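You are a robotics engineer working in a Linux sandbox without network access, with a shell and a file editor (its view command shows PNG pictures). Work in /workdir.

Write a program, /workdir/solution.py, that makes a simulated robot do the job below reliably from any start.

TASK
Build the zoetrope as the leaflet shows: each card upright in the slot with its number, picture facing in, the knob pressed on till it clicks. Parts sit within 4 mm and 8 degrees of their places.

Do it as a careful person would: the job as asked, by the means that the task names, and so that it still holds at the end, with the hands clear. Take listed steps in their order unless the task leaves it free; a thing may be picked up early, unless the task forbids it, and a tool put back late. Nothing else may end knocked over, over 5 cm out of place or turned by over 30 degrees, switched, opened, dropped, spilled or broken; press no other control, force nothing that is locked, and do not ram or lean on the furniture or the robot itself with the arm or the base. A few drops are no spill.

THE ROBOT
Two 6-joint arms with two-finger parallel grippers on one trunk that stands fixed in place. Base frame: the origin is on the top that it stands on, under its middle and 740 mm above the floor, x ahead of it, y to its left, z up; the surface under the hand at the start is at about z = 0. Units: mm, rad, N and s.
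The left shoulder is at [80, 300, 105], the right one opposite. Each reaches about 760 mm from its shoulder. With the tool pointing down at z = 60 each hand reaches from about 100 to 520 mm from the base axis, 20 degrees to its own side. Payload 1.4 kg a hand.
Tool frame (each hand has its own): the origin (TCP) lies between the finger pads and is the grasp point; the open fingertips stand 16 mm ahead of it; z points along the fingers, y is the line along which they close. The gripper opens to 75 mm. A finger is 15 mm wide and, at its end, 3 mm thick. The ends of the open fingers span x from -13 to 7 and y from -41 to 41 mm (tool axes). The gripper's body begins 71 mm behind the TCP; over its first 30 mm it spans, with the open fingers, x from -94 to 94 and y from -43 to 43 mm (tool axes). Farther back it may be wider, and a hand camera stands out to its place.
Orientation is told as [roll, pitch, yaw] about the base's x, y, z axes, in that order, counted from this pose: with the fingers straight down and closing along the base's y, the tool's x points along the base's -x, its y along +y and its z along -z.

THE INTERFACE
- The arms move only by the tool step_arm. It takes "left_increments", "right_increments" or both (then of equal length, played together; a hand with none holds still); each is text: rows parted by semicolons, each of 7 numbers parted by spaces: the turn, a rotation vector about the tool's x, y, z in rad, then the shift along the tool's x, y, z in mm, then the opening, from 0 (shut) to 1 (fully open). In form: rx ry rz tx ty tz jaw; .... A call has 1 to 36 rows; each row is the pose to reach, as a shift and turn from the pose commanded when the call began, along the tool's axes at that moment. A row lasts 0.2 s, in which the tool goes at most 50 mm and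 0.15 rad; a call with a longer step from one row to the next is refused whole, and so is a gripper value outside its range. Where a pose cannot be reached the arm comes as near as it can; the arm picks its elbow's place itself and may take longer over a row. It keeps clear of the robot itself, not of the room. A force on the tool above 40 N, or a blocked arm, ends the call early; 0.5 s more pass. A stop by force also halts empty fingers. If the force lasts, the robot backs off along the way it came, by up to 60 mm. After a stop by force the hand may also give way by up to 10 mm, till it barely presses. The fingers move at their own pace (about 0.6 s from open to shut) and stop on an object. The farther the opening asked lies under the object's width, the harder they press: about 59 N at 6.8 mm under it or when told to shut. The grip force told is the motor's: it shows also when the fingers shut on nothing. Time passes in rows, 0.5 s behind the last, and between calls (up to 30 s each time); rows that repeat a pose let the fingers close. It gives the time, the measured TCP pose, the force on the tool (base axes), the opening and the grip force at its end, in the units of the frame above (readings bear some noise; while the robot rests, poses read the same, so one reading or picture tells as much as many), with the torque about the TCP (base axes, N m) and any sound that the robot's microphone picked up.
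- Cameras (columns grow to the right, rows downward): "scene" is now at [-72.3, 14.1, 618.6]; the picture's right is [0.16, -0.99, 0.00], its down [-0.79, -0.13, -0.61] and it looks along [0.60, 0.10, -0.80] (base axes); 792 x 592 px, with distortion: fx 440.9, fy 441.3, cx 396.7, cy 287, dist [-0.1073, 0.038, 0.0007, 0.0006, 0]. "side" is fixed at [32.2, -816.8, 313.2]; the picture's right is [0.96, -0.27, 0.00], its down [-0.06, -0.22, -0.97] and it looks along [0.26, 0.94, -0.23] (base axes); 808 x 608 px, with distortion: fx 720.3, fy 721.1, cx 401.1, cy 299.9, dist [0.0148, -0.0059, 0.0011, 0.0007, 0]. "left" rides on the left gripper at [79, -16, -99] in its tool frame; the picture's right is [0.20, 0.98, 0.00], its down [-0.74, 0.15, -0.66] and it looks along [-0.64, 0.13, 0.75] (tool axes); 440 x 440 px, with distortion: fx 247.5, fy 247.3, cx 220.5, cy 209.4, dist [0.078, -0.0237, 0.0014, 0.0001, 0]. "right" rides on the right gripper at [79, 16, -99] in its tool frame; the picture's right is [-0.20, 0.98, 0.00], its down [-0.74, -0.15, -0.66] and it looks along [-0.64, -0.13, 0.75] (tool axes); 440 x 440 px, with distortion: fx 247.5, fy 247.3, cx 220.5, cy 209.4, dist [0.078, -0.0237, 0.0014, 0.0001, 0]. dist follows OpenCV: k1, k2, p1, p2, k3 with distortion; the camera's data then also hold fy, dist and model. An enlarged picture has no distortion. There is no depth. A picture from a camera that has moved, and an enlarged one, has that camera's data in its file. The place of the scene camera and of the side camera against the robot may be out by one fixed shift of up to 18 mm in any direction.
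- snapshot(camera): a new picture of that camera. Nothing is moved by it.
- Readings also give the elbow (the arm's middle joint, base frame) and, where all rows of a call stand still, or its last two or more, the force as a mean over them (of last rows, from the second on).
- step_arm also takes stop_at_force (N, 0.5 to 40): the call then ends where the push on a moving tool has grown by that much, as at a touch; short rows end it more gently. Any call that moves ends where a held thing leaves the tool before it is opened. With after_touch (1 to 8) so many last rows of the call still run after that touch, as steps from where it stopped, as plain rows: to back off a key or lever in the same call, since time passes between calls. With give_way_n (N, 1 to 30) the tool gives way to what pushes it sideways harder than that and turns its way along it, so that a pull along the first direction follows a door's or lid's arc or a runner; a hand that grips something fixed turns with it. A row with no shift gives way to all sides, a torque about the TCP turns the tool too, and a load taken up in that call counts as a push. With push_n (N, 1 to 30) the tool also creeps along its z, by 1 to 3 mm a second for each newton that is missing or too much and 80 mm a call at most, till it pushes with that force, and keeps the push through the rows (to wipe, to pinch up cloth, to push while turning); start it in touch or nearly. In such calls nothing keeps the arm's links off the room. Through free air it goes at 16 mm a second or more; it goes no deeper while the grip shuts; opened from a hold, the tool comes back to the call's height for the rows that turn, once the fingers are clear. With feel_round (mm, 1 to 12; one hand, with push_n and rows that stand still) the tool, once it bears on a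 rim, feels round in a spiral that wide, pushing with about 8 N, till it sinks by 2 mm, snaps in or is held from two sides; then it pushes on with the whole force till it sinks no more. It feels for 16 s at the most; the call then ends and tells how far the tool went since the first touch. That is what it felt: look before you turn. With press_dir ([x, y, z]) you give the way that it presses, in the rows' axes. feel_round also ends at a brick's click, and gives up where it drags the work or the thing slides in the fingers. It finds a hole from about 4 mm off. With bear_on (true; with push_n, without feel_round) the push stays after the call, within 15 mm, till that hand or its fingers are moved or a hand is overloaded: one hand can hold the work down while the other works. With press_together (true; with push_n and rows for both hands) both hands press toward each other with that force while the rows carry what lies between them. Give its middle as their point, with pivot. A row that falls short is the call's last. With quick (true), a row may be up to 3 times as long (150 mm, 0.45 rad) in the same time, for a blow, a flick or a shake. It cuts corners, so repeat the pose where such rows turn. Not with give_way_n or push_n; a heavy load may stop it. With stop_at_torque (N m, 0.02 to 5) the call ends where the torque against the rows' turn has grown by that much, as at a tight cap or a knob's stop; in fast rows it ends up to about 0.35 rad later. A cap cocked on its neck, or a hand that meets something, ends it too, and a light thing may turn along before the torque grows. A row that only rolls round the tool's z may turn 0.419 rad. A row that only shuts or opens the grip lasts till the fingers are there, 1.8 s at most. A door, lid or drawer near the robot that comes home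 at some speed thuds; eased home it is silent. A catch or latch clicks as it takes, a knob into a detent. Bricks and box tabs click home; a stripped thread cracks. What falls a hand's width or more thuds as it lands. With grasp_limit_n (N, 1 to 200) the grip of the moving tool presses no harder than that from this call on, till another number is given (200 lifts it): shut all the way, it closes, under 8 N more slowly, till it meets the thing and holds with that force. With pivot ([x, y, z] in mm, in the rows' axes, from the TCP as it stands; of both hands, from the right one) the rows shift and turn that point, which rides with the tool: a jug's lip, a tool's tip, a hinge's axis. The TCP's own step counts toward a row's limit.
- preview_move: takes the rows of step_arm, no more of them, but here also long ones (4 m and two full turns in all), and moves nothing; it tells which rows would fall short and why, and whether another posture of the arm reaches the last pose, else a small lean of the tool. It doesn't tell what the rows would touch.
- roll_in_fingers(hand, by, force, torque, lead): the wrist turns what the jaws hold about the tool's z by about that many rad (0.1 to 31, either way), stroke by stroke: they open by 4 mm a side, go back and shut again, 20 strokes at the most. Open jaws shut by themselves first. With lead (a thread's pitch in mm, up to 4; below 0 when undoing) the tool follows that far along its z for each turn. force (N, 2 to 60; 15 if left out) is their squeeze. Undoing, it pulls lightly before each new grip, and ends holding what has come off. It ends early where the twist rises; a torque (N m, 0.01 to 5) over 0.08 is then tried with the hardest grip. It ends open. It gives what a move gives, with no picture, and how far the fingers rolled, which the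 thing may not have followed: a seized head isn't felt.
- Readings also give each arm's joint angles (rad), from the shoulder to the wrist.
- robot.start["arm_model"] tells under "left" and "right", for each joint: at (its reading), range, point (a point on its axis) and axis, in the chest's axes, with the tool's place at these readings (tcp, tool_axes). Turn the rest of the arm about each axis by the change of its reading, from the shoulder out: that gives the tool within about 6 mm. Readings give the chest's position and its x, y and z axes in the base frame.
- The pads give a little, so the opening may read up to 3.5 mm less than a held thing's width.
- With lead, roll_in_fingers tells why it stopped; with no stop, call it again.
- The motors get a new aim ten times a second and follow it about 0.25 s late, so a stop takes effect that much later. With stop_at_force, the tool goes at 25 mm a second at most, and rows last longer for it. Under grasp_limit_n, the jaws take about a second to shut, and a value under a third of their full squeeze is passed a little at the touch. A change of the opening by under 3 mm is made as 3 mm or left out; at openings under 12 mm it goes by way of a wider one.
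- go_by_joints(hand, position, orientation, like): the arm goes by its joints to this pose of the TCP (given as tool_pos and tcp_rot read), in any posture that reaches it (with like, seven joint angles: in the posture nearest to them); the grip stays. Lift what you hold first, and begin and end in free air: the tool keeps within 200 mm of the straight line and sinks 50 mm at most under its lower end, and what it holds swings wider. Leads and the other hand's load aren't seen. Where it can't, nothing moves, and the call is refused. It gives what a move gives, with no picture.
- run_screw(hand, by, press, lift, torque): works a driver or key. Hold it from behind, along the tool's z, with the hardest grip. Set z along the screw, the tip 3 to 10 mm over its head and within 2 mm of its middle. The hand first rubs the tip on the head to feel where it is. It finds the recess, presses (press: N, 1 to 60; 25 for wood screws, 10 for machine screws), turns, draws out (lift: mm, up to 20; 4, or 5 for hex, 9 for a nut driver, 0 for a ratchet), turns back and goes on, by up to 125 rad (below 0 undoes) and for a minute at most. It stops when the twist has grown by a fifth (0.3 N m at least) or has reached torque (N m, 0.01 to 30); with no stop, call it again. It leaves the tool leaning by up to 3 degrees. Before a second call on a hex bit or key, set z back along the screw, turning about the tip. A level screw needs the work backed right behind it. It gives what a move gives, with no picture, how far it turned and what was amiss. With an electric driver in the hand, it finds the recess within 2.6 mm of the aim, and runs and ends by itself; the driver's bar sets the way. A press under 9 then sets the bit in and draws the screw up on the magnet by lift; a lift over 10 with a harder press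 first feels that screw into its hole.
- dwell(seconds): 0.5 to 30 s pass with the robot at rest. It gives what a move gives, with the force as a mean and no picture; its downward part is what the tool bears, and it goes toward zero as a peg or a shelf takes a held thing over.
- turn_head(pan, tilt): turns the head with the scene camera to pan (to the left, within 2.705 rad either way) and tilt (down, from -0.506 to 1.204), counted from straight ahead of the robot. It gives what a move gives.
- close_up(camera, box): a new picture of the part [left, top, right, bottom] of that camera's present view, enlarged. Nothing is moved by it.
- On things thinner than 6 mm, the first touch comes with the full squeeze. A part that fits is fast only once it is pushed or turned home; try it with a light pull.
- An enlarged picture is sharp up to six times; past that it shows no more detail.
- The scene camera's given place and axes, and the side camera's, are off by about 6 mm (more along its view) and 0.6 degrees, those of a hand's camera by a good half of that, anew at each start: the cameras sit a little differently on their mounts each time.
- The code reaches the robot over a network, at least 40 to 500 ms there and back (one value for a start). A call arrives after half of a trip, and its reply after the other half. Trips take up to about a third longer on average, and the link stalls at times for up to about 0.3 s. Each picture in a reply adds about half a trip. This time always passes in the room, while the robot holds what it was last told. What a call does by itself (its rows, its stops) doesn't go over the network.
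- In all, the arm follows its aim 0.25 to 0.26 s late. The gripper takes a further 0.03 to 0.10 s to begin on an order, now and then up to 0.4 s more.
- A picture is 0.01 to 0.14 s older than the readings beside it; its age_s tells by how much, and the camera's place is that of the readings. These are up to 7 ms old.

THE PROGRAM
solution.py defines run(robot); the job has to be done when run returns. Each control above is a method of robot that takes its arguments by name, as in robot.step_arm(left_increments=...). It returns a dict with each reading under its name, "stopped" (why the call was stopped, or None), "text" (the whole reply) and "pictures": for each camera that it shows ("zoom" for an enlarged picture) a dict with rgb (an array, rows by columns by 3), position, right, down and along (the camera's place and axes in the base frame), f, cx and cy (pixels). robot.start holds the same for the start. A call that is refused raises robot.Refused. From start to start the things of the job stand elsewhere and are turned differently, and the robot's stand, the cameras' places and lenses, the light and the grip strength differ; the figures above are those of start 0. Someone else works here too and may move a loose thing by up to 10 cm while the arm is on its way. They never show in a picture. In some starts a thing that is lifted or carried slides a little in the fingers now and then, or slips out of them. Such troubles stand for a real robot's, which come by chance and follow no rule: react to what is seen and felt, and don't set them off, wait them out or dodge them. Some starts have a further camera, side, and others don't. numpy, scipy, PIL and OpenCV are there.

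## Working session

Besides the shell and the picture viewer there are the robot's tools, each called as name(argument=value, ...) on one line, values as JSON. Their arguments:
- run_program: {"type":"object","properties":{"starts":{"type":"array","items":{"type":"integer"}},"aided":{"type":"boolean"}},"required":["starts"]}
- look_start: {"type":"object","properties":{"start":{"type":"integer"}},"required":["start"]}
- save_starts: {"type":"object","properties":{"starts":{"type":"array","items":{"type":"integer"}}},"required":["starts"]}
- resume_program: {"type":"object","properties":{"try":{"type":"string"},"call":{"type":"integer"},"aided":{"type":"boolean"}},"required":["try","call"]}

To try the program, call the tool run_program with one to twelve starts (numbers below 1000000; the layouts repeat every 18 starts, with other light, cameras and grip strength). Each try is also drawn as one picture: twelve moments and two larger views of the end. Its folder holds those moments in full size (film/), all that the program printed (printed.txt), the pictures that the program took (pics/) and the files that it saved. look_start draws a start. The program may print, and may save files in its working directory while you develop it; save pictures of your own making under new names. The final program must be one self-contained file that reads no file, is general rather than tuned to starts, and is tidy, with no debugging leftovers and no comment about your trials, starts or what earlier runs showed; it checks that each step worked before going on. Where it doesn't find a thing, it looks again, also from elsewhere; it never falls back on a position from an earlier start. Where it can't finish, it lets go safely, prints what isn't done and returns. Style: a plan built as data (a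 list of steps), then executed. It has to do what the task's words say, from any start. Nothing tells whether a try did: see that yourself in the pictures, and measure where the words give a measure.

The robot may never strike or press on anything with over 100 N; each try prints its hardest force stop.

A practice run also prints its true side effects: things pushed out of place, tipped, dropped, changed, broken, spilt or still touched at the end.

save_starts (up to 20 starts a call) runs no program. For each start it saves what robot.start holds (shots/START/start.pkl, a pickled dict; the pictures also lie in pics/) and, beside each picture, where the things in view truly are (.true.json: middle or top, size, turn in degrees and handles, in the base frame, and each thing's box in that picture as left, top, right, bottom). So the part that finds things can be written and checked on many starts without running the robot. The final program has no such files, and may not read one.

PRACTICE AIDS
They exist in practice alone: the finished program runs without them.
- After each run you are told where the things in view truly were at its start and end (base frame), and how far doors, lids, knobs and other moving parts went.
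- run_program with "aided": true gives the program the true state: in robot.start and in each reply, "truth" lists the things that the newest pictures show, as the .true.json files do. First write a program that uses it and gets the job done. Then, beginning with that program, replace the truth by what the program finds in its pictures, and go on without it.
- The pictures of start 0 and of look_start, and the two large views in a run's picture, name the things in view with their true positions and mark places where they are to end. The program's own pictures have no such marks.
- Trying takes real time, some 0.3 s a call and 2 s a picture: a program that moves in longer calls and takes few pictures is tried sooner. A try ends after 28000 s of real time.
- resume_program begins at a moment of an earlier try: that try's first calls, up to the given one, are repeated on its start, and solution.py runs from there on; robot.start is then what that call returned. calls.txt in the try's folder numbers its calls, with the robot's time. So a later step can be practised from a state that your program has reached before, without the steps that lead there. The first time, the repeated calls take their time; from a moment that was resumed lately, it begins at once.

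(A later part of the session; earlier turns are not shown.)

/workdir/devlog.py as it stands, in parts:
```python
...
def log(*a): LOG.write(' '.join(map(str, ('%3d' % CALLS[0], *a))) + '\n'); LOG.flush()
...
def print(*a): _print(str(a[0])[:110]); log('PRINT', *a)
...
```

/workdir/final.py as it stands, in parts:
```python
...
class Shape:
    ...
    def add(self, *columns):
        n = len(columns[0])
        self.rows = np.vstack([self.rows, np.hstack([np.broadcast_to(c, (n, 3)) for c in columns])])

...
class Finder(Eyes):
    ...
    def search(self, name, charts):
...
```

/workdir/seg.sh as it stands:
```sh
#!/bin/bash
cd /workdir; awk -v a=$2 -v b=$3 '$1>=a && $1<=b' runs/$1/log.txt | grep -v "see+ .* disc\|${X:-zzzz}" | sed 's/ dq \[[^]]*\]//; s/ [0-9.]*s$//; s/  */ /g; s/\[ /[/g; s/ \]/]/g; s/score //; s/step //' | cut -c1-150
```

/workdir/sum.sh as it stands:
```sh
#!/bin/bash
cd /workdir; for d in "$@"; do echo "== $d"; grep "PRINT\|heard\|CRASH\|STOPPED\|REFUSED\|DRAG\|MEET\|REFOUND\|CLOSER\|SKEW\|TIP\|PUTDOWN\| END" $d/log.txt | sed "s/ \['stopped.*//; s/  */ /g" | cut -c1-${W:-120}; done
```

run_program(starts=[61,63,72,73,74,75,76,77])

```text
start 61: the program ran to its end; ended at 817 s after 659 calls; force stops 0; side effects: none; picture: runs/033_start61/film.png
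truly, at the start (base frame, mm): bearing collar middle [225.0, 287.0, 16.0], turned 0.0 degrees; slotted disc middle [266.0, 476.0, 27.0], turned 38.0 degrees; spacer sleeve middle [439.0, 379.0, 26.0], turned 90.0 degrees; picture card middle [260.0, -55.0, 41.0], turned -90.0 degrees; picture card middle [260.0, -127.0, 41.0], turned -90.0 degrees; picture card middle [260.0, -199.0, 41.0], turned -90.0 degrees; picture card middle [260.0, -271.0, 41.0], turned -90.0 degrees; picture card middle [355.0, -55.0, 41.0], turned -90.0 degrees; picture card middle [355.0, -127.0, 41.0], turned -90.0 degrees; picture card middle [355.0, -199.0, 41.0], turned -90.0 degrees; picture card middle [355.0, -271.0, 41.0], turned -90.0 degrees; picture card middle [450.0, -55.0, 41.0], turned -90.0 degrees; picture card middle [450.0, -127.0, 41.0], turned -90.0 degrees; picture card middle [450.0, -199.0, 41.0], turned -90.0 degrees; picture card middle [450.0, -271.0, 41.0], turned -90.0 degrees; top ring middle [435.0, 270.0, 22.0], turned -90.0 degrees
truly, at the end (base frame, mm): bearing collar middle [360.0, 80.0, 42.0], turned -85.0 degrees; slotted disc middle [360.0, 80.0, 65.0], turned 137.0 degrees; spacer sleeve middle [360.0, 80.0, 98.0], turned -135.0 degrees; picture card middle [406.0, 129.0, 83.0], turned -43.0 degrees; picture card middle [295.0, 60.0, 83.0], turned 107.0 degrees; picture card middle [409.0, 33.0, 83.0], turned -133.0 degrees; picture card middle [310.0, 126.0, 83.0], turned 47.0 degrees; picture card middle [344.0, 14.0, 83.0], turned 167.0 degrees; picture card middle [340.0, 145.0, 83.0], turned 17.0 degrees; picture card middle [426.0, 64.0, 83.0], turned -103.0 degrees; picture card middle [313.0, 30.0, 83.0], turned 137.0 degrees;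 picture card middle [379.0, 15.0, 83.0], turned -163.0 degrees; picture card middle [293.0, 95.0, 83.0], turned 77.0 degrees; picture card middle [425.0, 99.0, 83.0], turned -73.0 degrees; picture card middle [375.0, 144.0, 83.0], turned -13.0 degrees; top ring middle [360.0, 80.0, 120.0], turned -103.0 degrees
put the collar on the spindle: the right arm stopped: stopped in row 4 (right hand): the held thing left the t
stand card 1 in its slot: the card 1 is not over its slot

start 63: the program ran to its end; ended at 948 s after 671 calls; force stops 0; side effects: none; picture: runs/033_start63/film.png
truly, at the start (base frame, mm): bearing collar middle [225.0, 249.0, 16.0], turned 12.0 degrees; slotted disc middle [344.0, 443.0, 26.0], turned -93.0 degrees; spacer sleeve middle [456.0, 323.0, 26.0], turned 98.0 degrees; picture card middle [260.0, -105.0, 41.0], turned -90.0 degrees; picture card middle [260.0, -177.0, 41.0], turned -90.0 degrees; picture card middle [260.0, -249.0, 41.0], turned -90.0 degrees; picture card middle [260.0, -321.0, 41.0], turned -90.0 degrees; picture card middle [355.0, -105.0, 41.0], turned -90.0 degrees; picture card middle [355.0, -177.0, 41.0], turned -90.0 degrees; picture card middle [355.0, -249.0, 41.0], turned -90.0 degrees; picture card middle [355.0, -321.0, 41.0], turned -90.0 degrees; picture card middle [450.0, -105.0, 41.0], turned -90.0 degrees; picture card middle [450.0, -177.0, 41.0], turned -90.0 degrees; picture card middle [450.0, -249.0, 41.0], turned -90.0 degrees; picture card middle [450.0, -321.0, 41.0], turned -90.0 degrees; top ring middle [435.0, 220.0, 22.0], turned -90.0 degrees
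truly, at the end (base frame, mm): bearing collar middle [360.0, 30.0, 42.0], turned -20.0 degrees; slotted disc middle [361.0, 30.0, 65.0], turned 129.0 degrees; spacer sleeve middle [360.0, 30.0, 98.0], turned -12.0 degrees; picture card middle [413.0, 73.0, 83.0], turned -51.0 degrees; picture card middle [293.0, 19.0, 83.0], turned 99.0 degrees; picture card middle [403.0, -23.0, 83.0], turned -141.0 degrees; picture card middle [319.0, 81.0, 83.0], turned 39.0 degrees; picture card middle [336.0, -34.0, 83.0], turned 159.0 degrees; picture card middle [350.0, 95.0, 83.0], turned 9.0 degrees; picture card middle [424.0, 6.0, 83.0], turned -111.0 degrees; picture card middle [308.0, -13.0, 83.0], turned 129.0 degrees; picture card middle [371.0, -37.0, 83.0], turned -171.0 degrees; picture card middle [297.0, 54.0, 83.0], turned 69.0 degrees; picture card middle [428.0, 41.0, 83.0], turned -81.0 degrees; picture card middle [385.0, 93.0, 83.0], turned -21.0 degrees; top ring middle [360.0, 30.0, 120.0], turned -111.0 degrees
put the sleeve on the spindle: the sleeve is not where it was

start 72: the program ran to its end; ended at 691 s after 571 calls; force stops 0; side effects: none; picture: runs/033_start72/film.png
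truly, at the start (base frame, mm): bearing collar middle [144.0, 96.0, 6.0], turned -127.0 degrees; slotted disc middle [237.0, 359.0, 27.0], turned 148.0 degrees; spacer sleeve middle [509.0, 364.0, 26.0], turned 141.0 degrees; picture card middle [260.0, -105.0, 41.0], turned -90.0 degrees; picture card middle [260.0, -177.0, 41.0], turned -90.0 degrees; picture card middle [260.0, -249.0, 41.0], turned -90.0 degrees; picture card middle [260.0, -321.0, 41.0], turned -90.0 degrees; picture card middle [355.0, -105.0, 41.0], turned -90.0 degrees; picture card middle [355.0, -177.0, 41.0], turned -90.0 degrees; picture card middle [355.0, -249.0, 41.0], turned -90.0 degrees; picture card middle [355.0, -321.0, 41.0], turned -90.0 degrees; picture card middle [450.0, -105.0, 41.0], turned -90.0 degrees; picture card middle [450.0, -177.0, 41.0], turned -90.0 degrees; picture card middle [450.0, -249.0, 41.0], turned -90.0 degrees; picture card middle [450.0, -321.0, 41.0], turned -90.0 degrees; top ring middle [435.0, 220.0, 22.0], turned -90.0 degrees
truly, at the end (base frame, mm): bearing collar middle [360.0, 30.0, 42.0], turned -171.0 degrees; slotted disc middle [360.0, 30.0, 65.0], turned 122.0 degrees; spacer sleeve middle [360.0, 30.0, 98.0], turned 173.0 degrees; picture card middle [417.0, 66.0, 83.0], turned -58.0 degrees; picture card middle [292.0, 28.0, 83.0], turned 92.0 degrees; picture card middle [396.0, -28.0, 83.0], turned -148.0 degrees; picture card middle [325.0, 86.0, 83.0], turned 32.0 degrees; picture card middle [328.0, -30.0, 83.0], turned 152.0 degrees; picture card middle [357.0, 98.0, 83.0], turned 2.0 degrees; picture card middle [420.0, -2.0, 83.0], turned -118.0 degrees; picture card middle [302.0, -6.0, 83.0], turned 123.0 degrees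; picture card middle [362.0, -38.0, 83.0], turned -177.0 degrees; picture card middle [300.0, 62.0, 83.0], turned 62.0 degrees; picture card middle [428.0, 33.0, 83.0], turned -88.0 degrees; picture card middle [391.0, 90.0, 83.0], turned -28.0 degrees; top ring middle [360.0, 30.0, 120.0], turned -118.0 degrees

start 73: the program ran to its end; ended at 763 s after 585 calls; force stops 0; side effects: none; picture: runs/033_start73/film.png
truly, at the start (base frame, mm): bearing collar middle [242.0, 44.0, 16.0], turned 61.0 degrees; slotted disc middle [312.0, 370.0, 27.0], turned -18.0 degrees; spacer sleeve middle [464.0, 371.0, 26.0], turned 66.0 degrees; picture card middle [260.0, -155.0, 41.0], turned -90.0 degrees; picture card middle [260.0, -227.0, 41.0], turned -90.0 degrees; picture card middle [260.0, -299.0, 41.0], turned -90.0 degrees; picture card middle [260.0, -371.0, 41.0], turned -90.0 degrees; picture card middle [355.0, -155.0, 41.0], turned -90.0 degrees; picture card middle [355.0, -227.0, 41.0], turned -90.0 degrees; picture card middle [355.0, -299.0, 41.0], turned -90.0 degrees; picture card middle [355.0, -371.0, 41.0], turned -90.0 degrees; picture card middle [450.0, -155.0, 41.0], turned -90.0 degrees; picture card middle [450.0, -227.0, 41.0], turned -90.0 degrees; picture card middle [450.0, -299.0, 41.0], turned -90.0 degrees; picture card middle [450.0, -371.0, 41.0], turned -90.0 degrees; top ring middle [435.0, 170.0, 22.0], turned -90.0 degrees
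truly, at the end (base frame, mm): bearing collar middle [360.0, -20.0, 42.0], turned 34.0 degrees; slotted disc middle [360.0, -20.0, 65.0], turned 120.0 degrees; spacer sleeve middle [360.0, -20.0, 98.0], turned -132.0 degrees; picture card middle [419.0, 14.0, 83.0], turned -60.0 degrees; picture card middle [292.0, -19.0, 83.0], turned 90.0 degrees; picture card middle [394.0, -78.0, 83.0], turned -150.0 degrees; picture card middle [327.0, 40.0, 83.0], turned 30.0 degrees; picture card middle [327.0, -77.0, 83.0], turned 150.0 degrees; picture card middle [361.0, 48.0, 83.0], turned 0.0 degrees; picture card middle [419.0, -53.0, 83.0], turned -120.0 degrees; picture card middle [301.0, -53.0, 83.0], turned 120.0 degrees; picture card middle [360.0, -87.0, 83.0], turned -180.0 degrees; picture card middle [302.0, 15.0, 83.0], turned 60.0 degrees; picture card middle [428.0, -20.0, 83.0], turned -90.0 degrees; picture card middle [394.0, 39.0, 83.0], turned -30.0 degrees; top ring middle [360.0, -20.0, 120.0], turned -120.0 degrees

start 74: the program ran to its end; ended at 937 s after 666 calls; force stops 0; side effects: none; picture: runs/033_start74/film.png
truly, at the start (base frame, mm): bearing collar middle [109.0, 139.0, 6.0], turned 141.0 degrees; slotted disc middle [289.0, 490.0, 26.0], turned 124.0 degrees; spacer sleeve middle [457.0, 456.0, 26.0], turned -105.0 degrees; picture card middle [260.0, -55.0, 41.0], turned -90.0 degrees; picture card middle [260.0, -127.0, 41.0], turned -90.0 degrees; picture card middle [260.0, -199.0, 41.0], turned -90.0 degrees; picture card middle [260.0, -271.0, 41.0], turned -90.0 degrees; picture card middle [355.0, -55.0, 41.0], turned -90.0 degrees; picture card middle [355.0, -127.0, 41.0], turned -90.0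 degrees; picture card middle [355.0, -199.0, 41.0], turned -90.0 degrees; picture card middle [355.0, -271.0, 41.0], turned -90.0 degrees; picture card middle [450.0, -55.0, 41.0], turned -90.0 degrees; picture card middle [450.0, -127.0, 41.0], turned -90.0 degrees; picture card middle [450.0, -199.0, 41.0], turned -90.0 degrees; picture card middle [450.0, -271.0, 41.0], turned -90.0 degrees; top ring middle [435.0, 270.0, 22.0], turned -90.0 degrees
truly, at the end (base frame, mm): bearing collar middle [360.0, 80.0, 42.0], turned 88.0 degrees; slotted disc middle [360.0, 80.0, 65.0], turned -125.0 degrees; spacer sleeve middle [360.0, 80.0, 98.0], turned 10.0 degrees; picture card middle [304.0, 119.0, 83.0], turned 55.0 degrees; picture card middle [388.0, 18.0, 83.0], turned -155.0 degrees; picture card middle [400.0, 135.0, 83.0], turned -35.0 degrees; picture card middle [321.0, 24.0, 83.0], turned 145.0 degrees; picture card middle [428.0, 73.0, 83.0], turned -95.0 degrees; picture card middle [298.0, 51.0, 83.0], turned 115.0 degrees; picture card middle [366.0, 148.0, 83.0], turned -5.0 degrees; picture card middle [416.0, 41.0, 83.0], turned -125.0 degrees; picture card middle [422.0, 108.0, 83.0], turned -65.0 degrees; picture card middle [354.0, 12.0, 83.0], turned 175.0 degrees; picture card middle [331.0, 142.0, 83.0], turned 25.0 degrees; picture card middle [293.0, 86.0, 83.0], turned 85.0 degrees; top ring middle [360.0, 80.0, 120.0], turned -125.0 degrees

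start 75: the program ran to its end; ended at 775 s after 625 calls; force stops 0; side effects: none; picture: runs/033_start75/film.png
truly, at the start (base frame, mm): bearing collar middle [238.0, 218.0, 16.0], turned 71.0 degrees; slotted disc middle [223.0, 360.0, 27.0], turned 25.0 degrees; spacer sleeve middle [413.0, 368.0, 26.0], turned -174.0 degrees; picture card middle [260.0, -105.0, 41.0], turned -90.0 degrees; picture card middle [260.0, -177.0, 41.0], turned -90.0 degrees; picture card middle [260.0, -249.0, 41.0], turned -90.0 degrees; picture card middle [260.0, -321.0, 41.0], turned -90.0 degrees; picture card middle [355.0, -105.0, 41.0], turned -90.0 degrees; picture card middle [355.0, -177.0, 41.0], turned -90.0 degrees; picture card middle [355.0, -249.0, 41.0], turned -90.0 degrees; picture card middle [355.0, -321.0, 41.0], turned -90.0 degrees; picture card middle [450.0, -105.0, 41.0], turned -90.0 degrees; picture card middle [450.0, -177.0, 41.0], turned -90.0 degrees; picture card middle [450.0, -249.0, 41.0], turned -90.0 degrees; picture card middle [450.0, -321.0, 41.0], turned -90.0 degrees; top ring middle [435.0, 220.0, 22.0], turned -90.0 degrees
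truly, at the end (base frame, mm): bearing collar middle [360.0, 30.0, 42.0], turned 13.0 degrees; slotted disc middle [360.0, 31.0, 65.0], turned 133.0 degrees; spacer sleeve middle [360.0, 31.0, 98.0], turned -47.0 degrees; picture card middle [410.0, 77.0, 83.0], turned -47.0 degrees; picture card middle [294.0, 15.0, 83.0], turned 103.0 degrees; picture card middle [407.0, -19.0, 83.0], turned -137.0 degrees; picture card middle [313.0, 80.0, 83.0], turned 43.0 degrees; picture card middle [340.0, -34.0, 83.0], turned 163.0 degrees; picture card middle [344.0, 97.0, 83.0], turned 13.0 degrees; picture card middle [425.0, 11.0, 83.0], turned -107.0 degrees; picture card middle [310.0, -16.0, 83.0], turned 133.0 degrees; picture card middle [375.0, -36.0, 83.0], turned -167.0 degrees; picture card middle [295.0, 51.0, 83.0], turned 73.0 degrees; picture card middle [426.0, 46.0, 83.0], turned -77.0 degrees; picture card middle [380.0, 94.0, 83.0], turned -17.0 degrees; top ring middle [360.0, 30.0, 120.0], turned -106.0 degrees

start 76: the program ran to its end; ended at 825 s after 668 calls; force stops 0; side effects: none; picture: runs/033_start76/film.png
truly, at the start (base frame, mm): bearing collar middle [189.0, 160.0, 11.0], turned 60.0 degrees; slotted disc middle [232.0, 353.0, 27.0], turned 60.0 degrees; spacer sleeve middle [507.0, 365.0, 26.0], turned 132.0 degrees; picture card middle [260.0, -105.0, 41.0], turned -90.0 degrees; picture card middle [260.0, -177.0, 41.0], turned -90.0 degrees; picture card middle [260.0, -249.0, 41.0], turned -90.0 degrees; picture card middle [260.0, -321.0, 41.0], turned -90.0 degrees; picture card middle [355.0, -105.0, 41.0], turned -90.0 degrees; picture card middle [355.0, -177.0, 41.0], turned -90.0 degrees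; picture card middle [355.0, -249.0, 41.0], turned -90.0 degrees; picture card middle [355.0, -321.0, 41.0], turned -90.0 degrees; picture card middle [450.0, -105.0, 41.0], turned -90.0 degrees; picture card middle [450.0, -177.0, 41.0], turned -90.0 degrees; picture card middle [450.0, -249.0, 41.0], turned -90.0 degrees; picture card middle [450.0, -321.0, 41.0], turned -90.0 degrees; top ring middle [435.0, 220.0, 22.0], turned -90.0 degrees
truly, at the end (base frame, mm): bearing collar middle [360.0, 30.0, 42.0], turned 151.0 degrees; slotted disc middle [360.0, 30.0, 65.0], turned 133.0 degrees; spacer sleeve middle [360.0, 30.0, 98.0], turned -118.0 degrees; picture card middle [410.0, 76.0, 83.0], turned -47.0 degrees; picture card middle [296.0, 16.0, 83.0], turned 103.0 degrees; picture card middle [407.0, -19.0, 83.0], turned -137.0 degrees; picture card middle [314.0, 80.0, 83.0], turned 43.0 degrees; picture card middle [340.0, -35.0, 83.0], turned 163.0 degrees; picture card middle [345.0, 96.0, 83.0], turned 13.0 degrees; picture card middle [425.0, 11.0, 83.0], turned -107.0 degrees; picture card middle [312.0, -14.0, 83.0], turned 133.0 degrees; picture card middle [375.0, -36.0, 83.0], turned -167.0 degrees; picture card middle [295.0, 50.0, 83.0], turned 73.0 degrees; picture card middle [426.0, 46.0, 83.0], turned -77.0 degrees; picture card middle [380.0, 95.0, 83.0], turned -17.0 degrees; top ring middle [360.0, 30.0, 120.0], turned -107.0 degrees
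stand card 10 in its slot: the card 10 is not over its slot

start 77: the program ran to its end; ended at 1018 s after 697 calls; force stops 0; side effects: none; picture: runs/033_start77/film.png
truly, at the start (base frame, mm): bearing collar middle [204.0, 230.0, 16.0], turned 178.0 degrees; slotted disc middle [242.0, 418.0, 27.0], turned 13.0 degrees; spacer sleeve middle [498.0, 348.0, 26.0], turned 100.0 degrees; picture card middle [260.0, -105.0, 41.0], turned -90.0 degrees; picture card middle [260.0, -177.0, 41.0], turned -90.0 degrees; picture card middle [260.0, -249.0, 41.0], turned -90.0 degrees; picture card middle [260.0, -321.0, 41.0], turned -90.0 degrees; picture card middle [355.0, -105.0, 41.0], turned -90.0 degrees; picture card middle [355.0, -177.0, 41.0], turned -90.0 degrees; picture card middle [355.0, -249.0, 41.0], turned -90.0 degrees; picture card middle [355.0, -321.0, 41.0], turned -90.0 degrees; picture card middle [450.0, -105.0, 41.0], turned -90.0 degrees; picture card middle [450.0, -177.0, 41.0], turned -90.0 degrees; picture card middle [450.0, -249.0, 41.0], turned -90.0 degrees; picture card middle [450.0, -321.0, 41.0], turned -90.0 degrees; top ring middle [435.0, 220.0, 22.0], turned -90.0 degrees
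truly, at the end (base frame, mm): slotted disc middle [360.0, 30.0, 65.0], turned 31.0 degrees; spacer sleeve middle [360.0, 30.0, 98.0], turned 174.0 degrees; picture card middle [395.0, -29.0, 83.0], turned -149.0 degrees; picture card middle [360.0, 98.0, 83.0], turned 1.0 degrees; picture card middle [302.0, -5.0, 83.0], turned 121.0 degrees; picture card middle [419.0, 65.0, 83.0], turned -59.0 degrees; picture card middle [301.0, 63.0, 83.0], turned 61.0 degrees; picture card middle [428.0, 31.0, 83.0], turned -89.0 degrees; picture card middle [327.0, -30.0, 83.0], turned 151.0 degrees; picture card middle [326.0, 88.0, 83.0], turned 31.0 degrees; picture card middle [292.0, 29.0, 83.0], turned 91.0 degrees; picture card middle [394.0, 89.0, 83.0], turned -29.0 degrees; picture card middle [361.0, -38.0, 83.0], turned -179.0 degrees; picture card middle [420.0, -4.0, 83.0], turned -119.0 degrees; top ring middle [361.0, 30.0, 120.0], turned -89.0 degrees; thrust washer middle [360.0, 31.0, 136.0], turned -104.0 degrees
stand card 1 in its slot: the card 1 is not over its slot
stand card 1 in its slot: the card 1 is not over its slot
stand card 1 in its slot: the card 1 is not over its slot
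stand card 1 in its slot: the card 1 is not over its slot
stand card 1 in its slot: the card 1 is not over its slot
see that all the cards stand upright in their slots: the card 1 is not where it was
```

```bash
cd /workdir; rm -rf bak/src_033; cp -r src bak/src_033; ./sum.sh runs/033_*
```

```text
== runs/033_start61
 46 STOPPED stopped in row 4 (right hand): the held thing left the tool; the commanded pose is now the measured one
 46 PRINT put the collar on the spindle: the right arm stopped: stopped in row 4 (right hand): the held thing left the t
 51 REFOUND right 0.81 collar [236. 286. 15.3] tilt 0 yaw 0
183 PRINT stand card 1 in its slot: the card 1 is not over its slot
548 TIP card 4 bearing 136
641 TEXT heard: snap
649 SKEW card 4 1.22 [ 0.4 -3.5 -0.1] r[0.6 0.8 1.1]
659 END
== runs/033_start63
 96 PRINT put the sleeve on the spindle: the sleeve is not where it was
 99 REFOUND left 0.84 sleeve [493.7 393.5 25.8] tilt 0 yaw 0
659 TEXT heard: snap
666 SKEW card 4 0.86 [-0.4 -0.5 0.4] r[-0.4 -3.8 -2.2]
671 END
== runs/033_start72
478 TIP card 4 bearing 122
559 TEXT heard: snap
566 SKEW card 3 0.98 [ 0.1 -3.3 0.7] r[-3.5 0.4 3.1]
571 END
== runs/033_start73
475 SKEW card 7 0.82 [-0. -0.1 -0. ] r[0. 4.5 0.1]
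475 TIP card 6 bearing 60
481 TIP card 7 bearing 30
573 TEXT heard: snap
585 END
== runs/033_start74
579 TIP card 6 bearing 175
654 TEXT heard: snap
666 END
== runs/033_start75
523 TIP card 5 bearing 102
534 TIP card 5 bearing 102
613 TEXT heard: snap
625 END
== runs/033_start76
319 SKEW card 4 0.82 [-0. -0.1 0.5] r[-0. 4.5 0.1]
456 PRINT stand card 10 in its slot: the card 10 is not over its slot
566 SKEW card 7 0.81 [-0.1 -0.1 0.1] r[-0.1 4.5 0.3]
566 TIP card 6 bearing 72
573 TIP card 7 bearing 42
656 TEXT heard: snap
663 SKEW card 2 0.85 [0.3 0.5 0.6] r[ 0.7 -4.1 -3.4]
668 END
== runs/033_start77
135 PRINT stand card 1 in its slot: the card 1 is not over its slot
144 PRINT stand card 1 in its slot: the card 1 is not over its slot
153 PRINT stand card 1 in its slot: the card 1 is not over its slot
162 PRINT stand card 1 in its slot: the card 1 is not over its slot
171 PRINT stand card 1 in its slot: the card 1 is not over its slot
172 PUTDOWN right card 1 [133. -18. 9.8]
558 PRINT see that all the cards stand upright in their slots: the card 1 is not where it was
568 REFOUND scene 0.29 card 1 [149.5 25.2 18.3] tilt 85 yaw 164
571 REFOUND right 0.93 card 1 [145.2 29.1 16.7] tilt 91 yaw -15
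575 CLOSER True card 1 [144.6 25.9 16.7] tilt 90 yaw -15
582 MEET card 1 ('left', np.float64(10.4), '[ 239.2 -159.8 158.3] r[-52.9 -37.2 -11.9]') 2s
685 TEXT heard: snap
697 END
```

```bash
cd /workdir && ./seg.sh 033_start77 120 153
```

```text
120 drive right by [200.5 -181.9 -94.2] short [-0.5 0.6 0.1] F [-3.9, 2.2, -2.0] w 17.8
121 see right card 1 0.85/0.62 n 146 sur 7.1 [8.9 -10.3 -9.6] [-1.7 -0.8 1.2]
121 see right board 0.83/0.82 n 109 sur 12.6 [-2.5 -3.5 -7.4] [-1.8 0.3 -0.2]
122 drive right by [7.4 -7. -47.9] short [-2.1 -0.9 1.3] F [0.1, -1.9, 1.8] w 17.8
123 see right card 1 0.95/0.96 n 134 sur 0.8 [-0.2 0.7 1.1] [0.1 -0.1 0.1]
123 see right board nothing
124 drive right by [-2.4 -0.3 2.6] short [-0.3 0. 0.1] F [-1.2, -0.4, -0.7] w 17.8
125 see right card 1 0.95/0.96 n 132 sur 0.8 [-0.3 0.2 0.2] [0.1 0.1 -0.1]
125 see right board nothing
126 grip right 0 -> 2.2 36.6
127 drive right by [-0.2 -0.2 30.1] short [-0.8 -0. 0.1] F [-0.4, 0.2, -1.8] w 2.2
127 in hand [0.6 -0.2 -0.9] r[0. -0.1 0.1]
128 drive right by [93.3 364. 51.5] short [-2.1 -3.5 -2.8] F [-7.6, -4.1, -4.4] w 2.2
131 see scene disc 0.69/0.69 n 678 sur 1.6 [-0.2 -0.4 -0.] [0. -0.1 -0.]
131 see left disc 0.64/0.63 n 748 sur 0.6 [0.3 1.6 -2.7] [0.3 0.1 0.1]
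131 see right disc 0.45/0.44 n 385 sur 5.2 [6.7 3.2 1.9] [0.2 -0.6 0.5]
131 see left card 1 0.84/0.83 n 144 sur 0.8 [-0.4 -4.2 1.2] [-1.2 -0.3 -0.3]
131 see scene card 1 0.71/0.77 n 137 sur 1.7 [2.9 -0.4 -3.] [0.2 0.2 -0.2]
131 see right card 1 0.81/0.80 n 120 sur 2.5 [-0.8 1.1 0.1] [0.1 0.3 0.4]
132 drive right by [-20.5 3.5 -17.8] short [-0.5 -1.4 -0.3] F [-0.6, -0.9, -1.7] w 2.2
135 see scene disc 0.69/0.69 n 666 sur 0.4 [-0.2 -0.2 0.2] [-0.1 -0.1 0.]
135 see left disc 0.67/0.65 n 725 sur 0.2 [0.1 0. 0.] [0.1 0. -0.]
135 see right disc 0.41/0.40 n 387 sur 11.0 [-5.2 -3.9 -0.4] [0.2 0.3 -0.3]
135 see left card 1 0.94/0.92 n 115 sur 0.6 [0.6 -0.2 -0.2] [-0. 0.1 0.3]
135 see scene card 1 0.91/0.92 n 83 sur 1.6 [2.4 -0.2 -2.4] [0. 0.1 0.]
135 rel card 1 [6.1 5.9 13.8] r[0.3 -0.4 0.7] 0.40
135 PRINT stand card 1 in its slot: the card 1 is not over its slot
136 drive right by [0.1 -0.8 35.] short [0. 1.7 -0.4] F [-7.9, -3.7, -3.2] w 2.2
137 drive right by [19.1 -3.3 -19.4] short [-0.3 0.6 -0.3] F [1.6, 2.0, 1.9] w 2.2
140 see scene disc 0.69/0.69 n 685 sur 0.3 [-0.3 -0.1 0.2] [-0. -0. 0.1]
140 see left disc 0.64/0.63 n 746 sur 0.0 [-0. 0. 0.] [0. 0. -0.1]
140 see right disc 0.45/0.44 n 383 sur 6.1 [4.4 1.9 0.3] [0.1 -0.3 0.1]
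140 see left card 1 0.85/0.84 n 144 sur 0.1 [0.3 -0.5 0.] [-0. -0.2 -0.3]
140 see scene card 1 0.90/0.91 n 111 sur 2.0 [3.2 -0. -3.2] [0.1 -0.1 0.]
140 see right card 1 0.80/0.79 n 120 sur 1.2 [-0.3 0.9 -0.2] [0.1 0.3 0.2]
141 drive right by [-20.8 3.5 -16.9] short [-0.4 -0.6 1.9] F [0.4, -1.1, -1.1] w 2.2
144 see scene disc 0.70/0.69 n 670 sur 0.5 [-0.4 -0.1 0.3] [-0. -0.1 0.]
144 see left disc 0.67/0.66 n 726 sur 0.1 [-0. 0.1 0.1] [0. 0. -0.]
144 see right disc 0.42/0.42 n 388 sur 5.7 [-3.7 -2.1 0.2] [0. 0.3 -0.3]
144 see left card 1 0.94/0.93 n 111 sur 0.5 [0.5 -0. -0.3] [-0.1 0.1 0.3]
144 see scene card 1 0.90/0.91 n 77 sur 4.0 [4.3 -0.1 -4.6] [0.1 0.1 0.]
144 rel card 1 [4.4 3.1 11.] r[-0.2 0.1 0.5] 0.38
144 PRINT stand card 1 in its slot: the card 1 is not over its slot
145 drive right by [0.3 -0.7 35.1] short [-0.3 0.4 -0.7] F [-8.0, -4.7, -4.6] w 2.2
146 drive right by [19.9 -2.4 -16.8] short [-1.2 -0.2 -1.2] F [-7.9, -5.0, -3.2] w 2.2
149 see scene disc 0.70/0.69 n 685 sur 0.1 [-0.3 -0.1 0.3] [-0. -0. 0.1]
149 see left disc 0.65/0.64 n 745 sur 0.0 [-0. 0. 0.] [0. 0. -0.1]
149 see right disc 0.46/0.45 n 373 sur 5.4 [3.7 2.4 -0.5] [0.1 -0.3 0.2]
149 see left card 1 0.84/0.83 n 144 sur 0.1 [0.2 -0.7 0.2] [-0. -0.2 -0.3]
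149 see scene card 1 0.87/0.89 n 110 sur 2.1 [3.4 -0.1 -3.3] [0. -0.1 -0.1]
149 see right card 1 0.81/0.80 n 120 sur 1.5 [-0.3 0.9 -0.2] [0.1 0.3 0.1]
150 drive right by [-22.7 3.2 -18.8] short [-1.1 -1. -2.3] F [-4.1, -3.4, -3.0] w 2.2
153 see scene disc 0.70/0.69 n 670 sur 0.2 [-0.3 -0. 0.2] [-0. -0.1 0.]
153 see left disc 0.67/0.66 n 746 sur 0.2 [-0. 0.1 0.1] [0. 0.1 -0.]
153 see right disc 0.43/0.42 n 390 sur 7.4 [-4.1 -2.7 -0.8] [-0.1 0.3 -0.3]
153 see left card 1 0.94/0.93 n 119 sur 0.6 [0.6 -0.1 -0.2] [0. 0.1 0.3]
153 see scene card 1 0.91/0.92 n 87 sur 0.9 [1.8 -0.1 -1.9] [0. 0.2 0.]
153 rel card 1 [6.1 4.8 16.] r[0.5 -0.7 0.3] 0.38
153 PRINT stand card 1 in its slot: the card 1 is not over its slot
```

View /workdir/runs/033_start77/film.png

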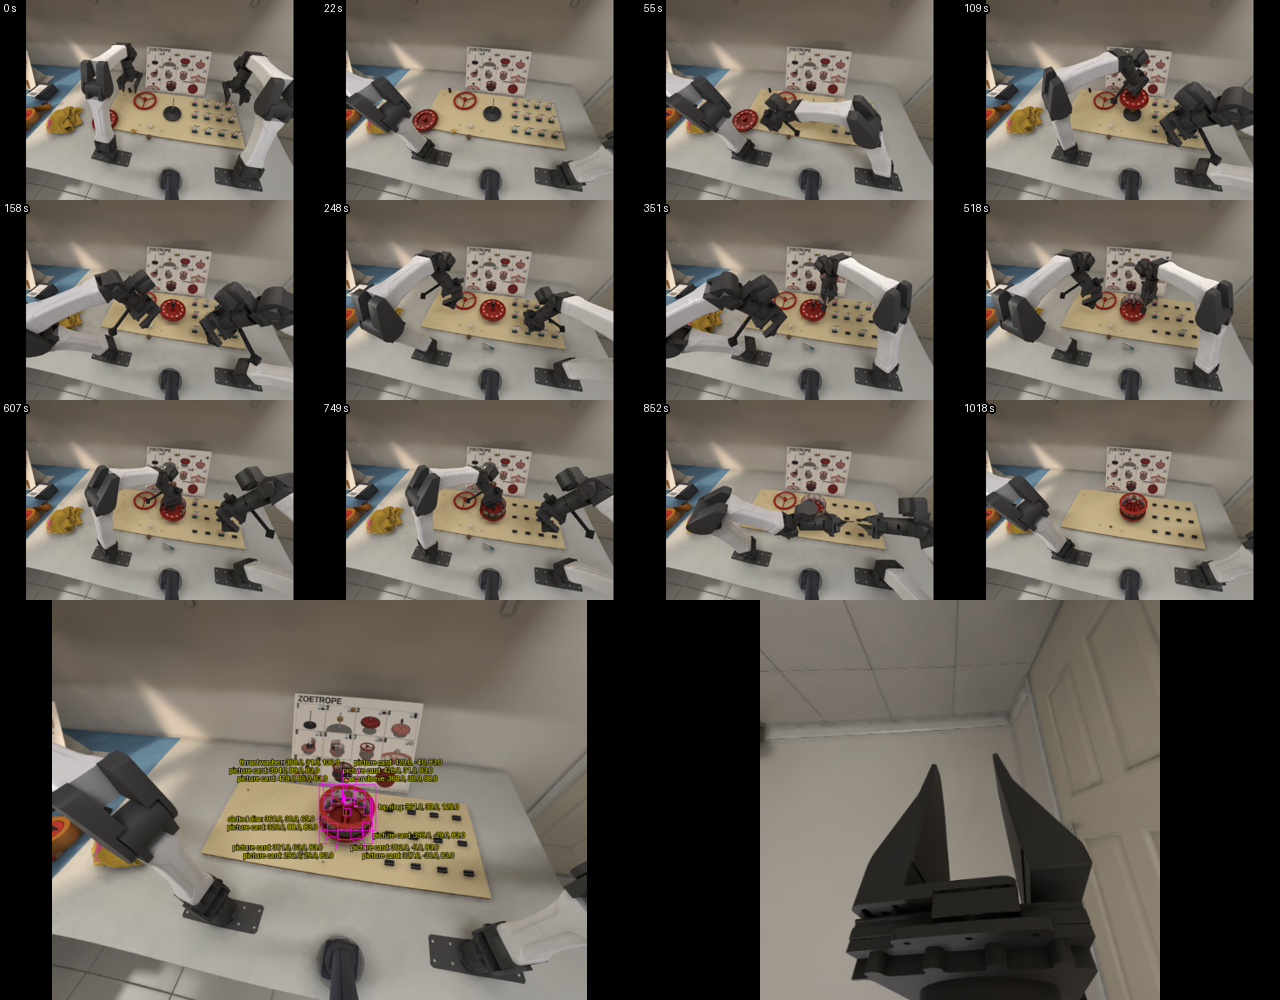

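```bash
cd /workdir && cat off.py; cat > t100.py <<'E'
import re, sys, glob, numpy as np
np.set_printoptions(precision=1, suppress=True, linewidth=200)
num = lambda s: np.array([float(x) for x in s.split()])
for d in sorted(glob.glob(sys.argv[1])):
    seen, out = set(), []
    for l in open(d + '/log.txt'):
        m = re.search(r'drive (\w+) by \[(.*?)\] short \[(.*?)\]', l)
        if m: side = m[1]
        m = re.search(r'rel (card \d+) \[(.*?)\]', l)
        if m and m[1] not in seen:
            seen.add(m[1]); v = num(m[2]); out.append('%s(%.0f,%.0f,%.0f)' % (side[0], v[0], v[1], v[2] - 12.7))
    print(d[-2:], ' '.join(out))
E
python3 t100.py 'runs/033_*'
```

```text
# offline harness: exec final.py + helpers to rebuild a Builder from a dbg pickle
import os, sys, pickle, time, glob, json
exec(open('/workdir/final.py').read())
np.set_printoptions(precision=1, suppress=True, linewidth=220)
def shape_named(n):
    return PARTS[n].shape if n in PARTS else dict(board=BOARD, holder=HOLDER, peg=PEG, leaflet=LEAFLET).get(n.split()[0])
def show(T): return '%s r%s' % (T[:3, 3], np.degrees(rotvec(T[:3, :3])))
def from_state(st):
    s = Builder.__new__(Builder); s.belief = Belief(); s.arms = {k: Arm(k) for k in SIDES}; s.at = s.belief.at
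    vars(s.belief).update(st['belief']); vars(s).update(st.get('rest', {}))
    for k, a in st['arms'].items(): vars(s.arms[k]).update(a)
    s.belief.shape = {n: shape_named(n) for n in st['shapes'] if shape_named(n)}
    s.spare_room = 4; s.variation = cycle((0, 0.13))
    return s
def load(run, n):
    pic, cam, st = pickle.load(open('/workdir/runs/%s/dbg/%03d.pkl' % (run, n), 'rb'))
    pic = dict(pic, rgb=cv2.imdecode(pic['rgb'], 1))
    return from_state(st), View(pic, cam)
def draw(s, view, name, M, shape=None, img=None, col=(0, 255, 0)):
    shape = shape or s.belief.shape[name]
    img = view.rgb[..., ::-1].copy() if img is None else img
    e = shape.outline(inv(M)[:3, 3]); uv = image_edges(view, M, *e[:3])[1][s.visibility(view.camera, name, shape)(M, e[0])]
    for p in uv[view.shows(uv)]: cv2.circle(img, tuple(np.round(p * 8).astype(int)), 6, col, -1, cv2.LINE_AA, 3)
    return img
def sheet(imgs, cols, w, out):
    imgs = [cv2.resize(i, (w, int(w * i.shape[0] / i.shape[1])), interpolation=cv2.INTER_AREA) for i in imgs]
    h = max(i.shape[0] for i in imgs); rows = -(-len(imgs) // cols); S = np.zeros((rows * h, cols * w, 3), np.uint8)
    for k, i in enumerate(imgs): S[k // cols * h:k // cols * h + i.shape[0], k % cols * w:k % cols * w + w] = i
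    cv2.imwrite(out, S)
61 r(5,2,4) r(0,-2,-3) r(-0,-2,1) r(-0,0,1) r(1,-1,-1) r(1,2,2) r(3,-0,-0) r(-2,-0,1) r(2,-2,-0) r(2,-2,-1) r(-0,0,1) r(-0,-1,-0)
63 r(-0,-0,0) l(-1,1,2) r(4,-0,-0) r(1,-1,-2) r(0,0,1) r(-1,1,0) l(0,-2,0) r(2,-2,-1) r(1,2,2) r(2,-0,1) r(1,1,0) r(0,-2,1)
72 r(1,-1,-0) r(0,-1,-2) r(1,-1,1) r(-0,-0,1) r(1,-2,-3) r(2,-2,0) r(1,0,1) r(-0,-0,2) r(-0,-1,0) r(0,-1,0) r(1,-2,-0) r(-0,-0,-0)
73 r(1,-0,-0) r(0,-1,-0) r(1,-1,-0) r(0,0,-0) r(2,-1,0) r(2,-2,-0) r(0,-1,-0) r(0,1,0) r(2,-1,0) r(-1,0,0) r(1,-1,-0) r(-1,-0,0)
74 r(3,2,3) r(-0,-1,-2) r(-0,-1,1) r(2,0,1) l(2,-1,0) r(2,1,2) r(1,-0,-0) r(0,1,2) r(-1,-0,0) l(-1,0,1) l(2,2,-0) r(1,-4,-3)
75 r(2,0,1) r(0,2,-3) r(-1,0,0) r(3,-2,-0) r(4,-2,0) r(2,-0,-3) r(1,-0,0) r(4,-2,-1) r(2,-2,-0) r(1,-1,-2) r(2,-1,-1) r(-0,0,1)
76 r(1,-2,-2) r(0,2,2) r(1,-1,1) r(1,0,1) r(1,-2,-0) r(1,2,0) r(1,0,0) r(-1,-0,1) r(3,-2,-1) r(7,2,-6) r(-2,-0,0) r(-0,-1,0)
77 r(6,6,1) r(0,-2,-1) r(-0,3,1) r(2,0,0) r(3,1,0) r(3,1,0) r(2,-1,0) r(2,-1,-0) r(1,-1,0) r(-0,0,1) r(2,-0,1) r(1,1,0)
```

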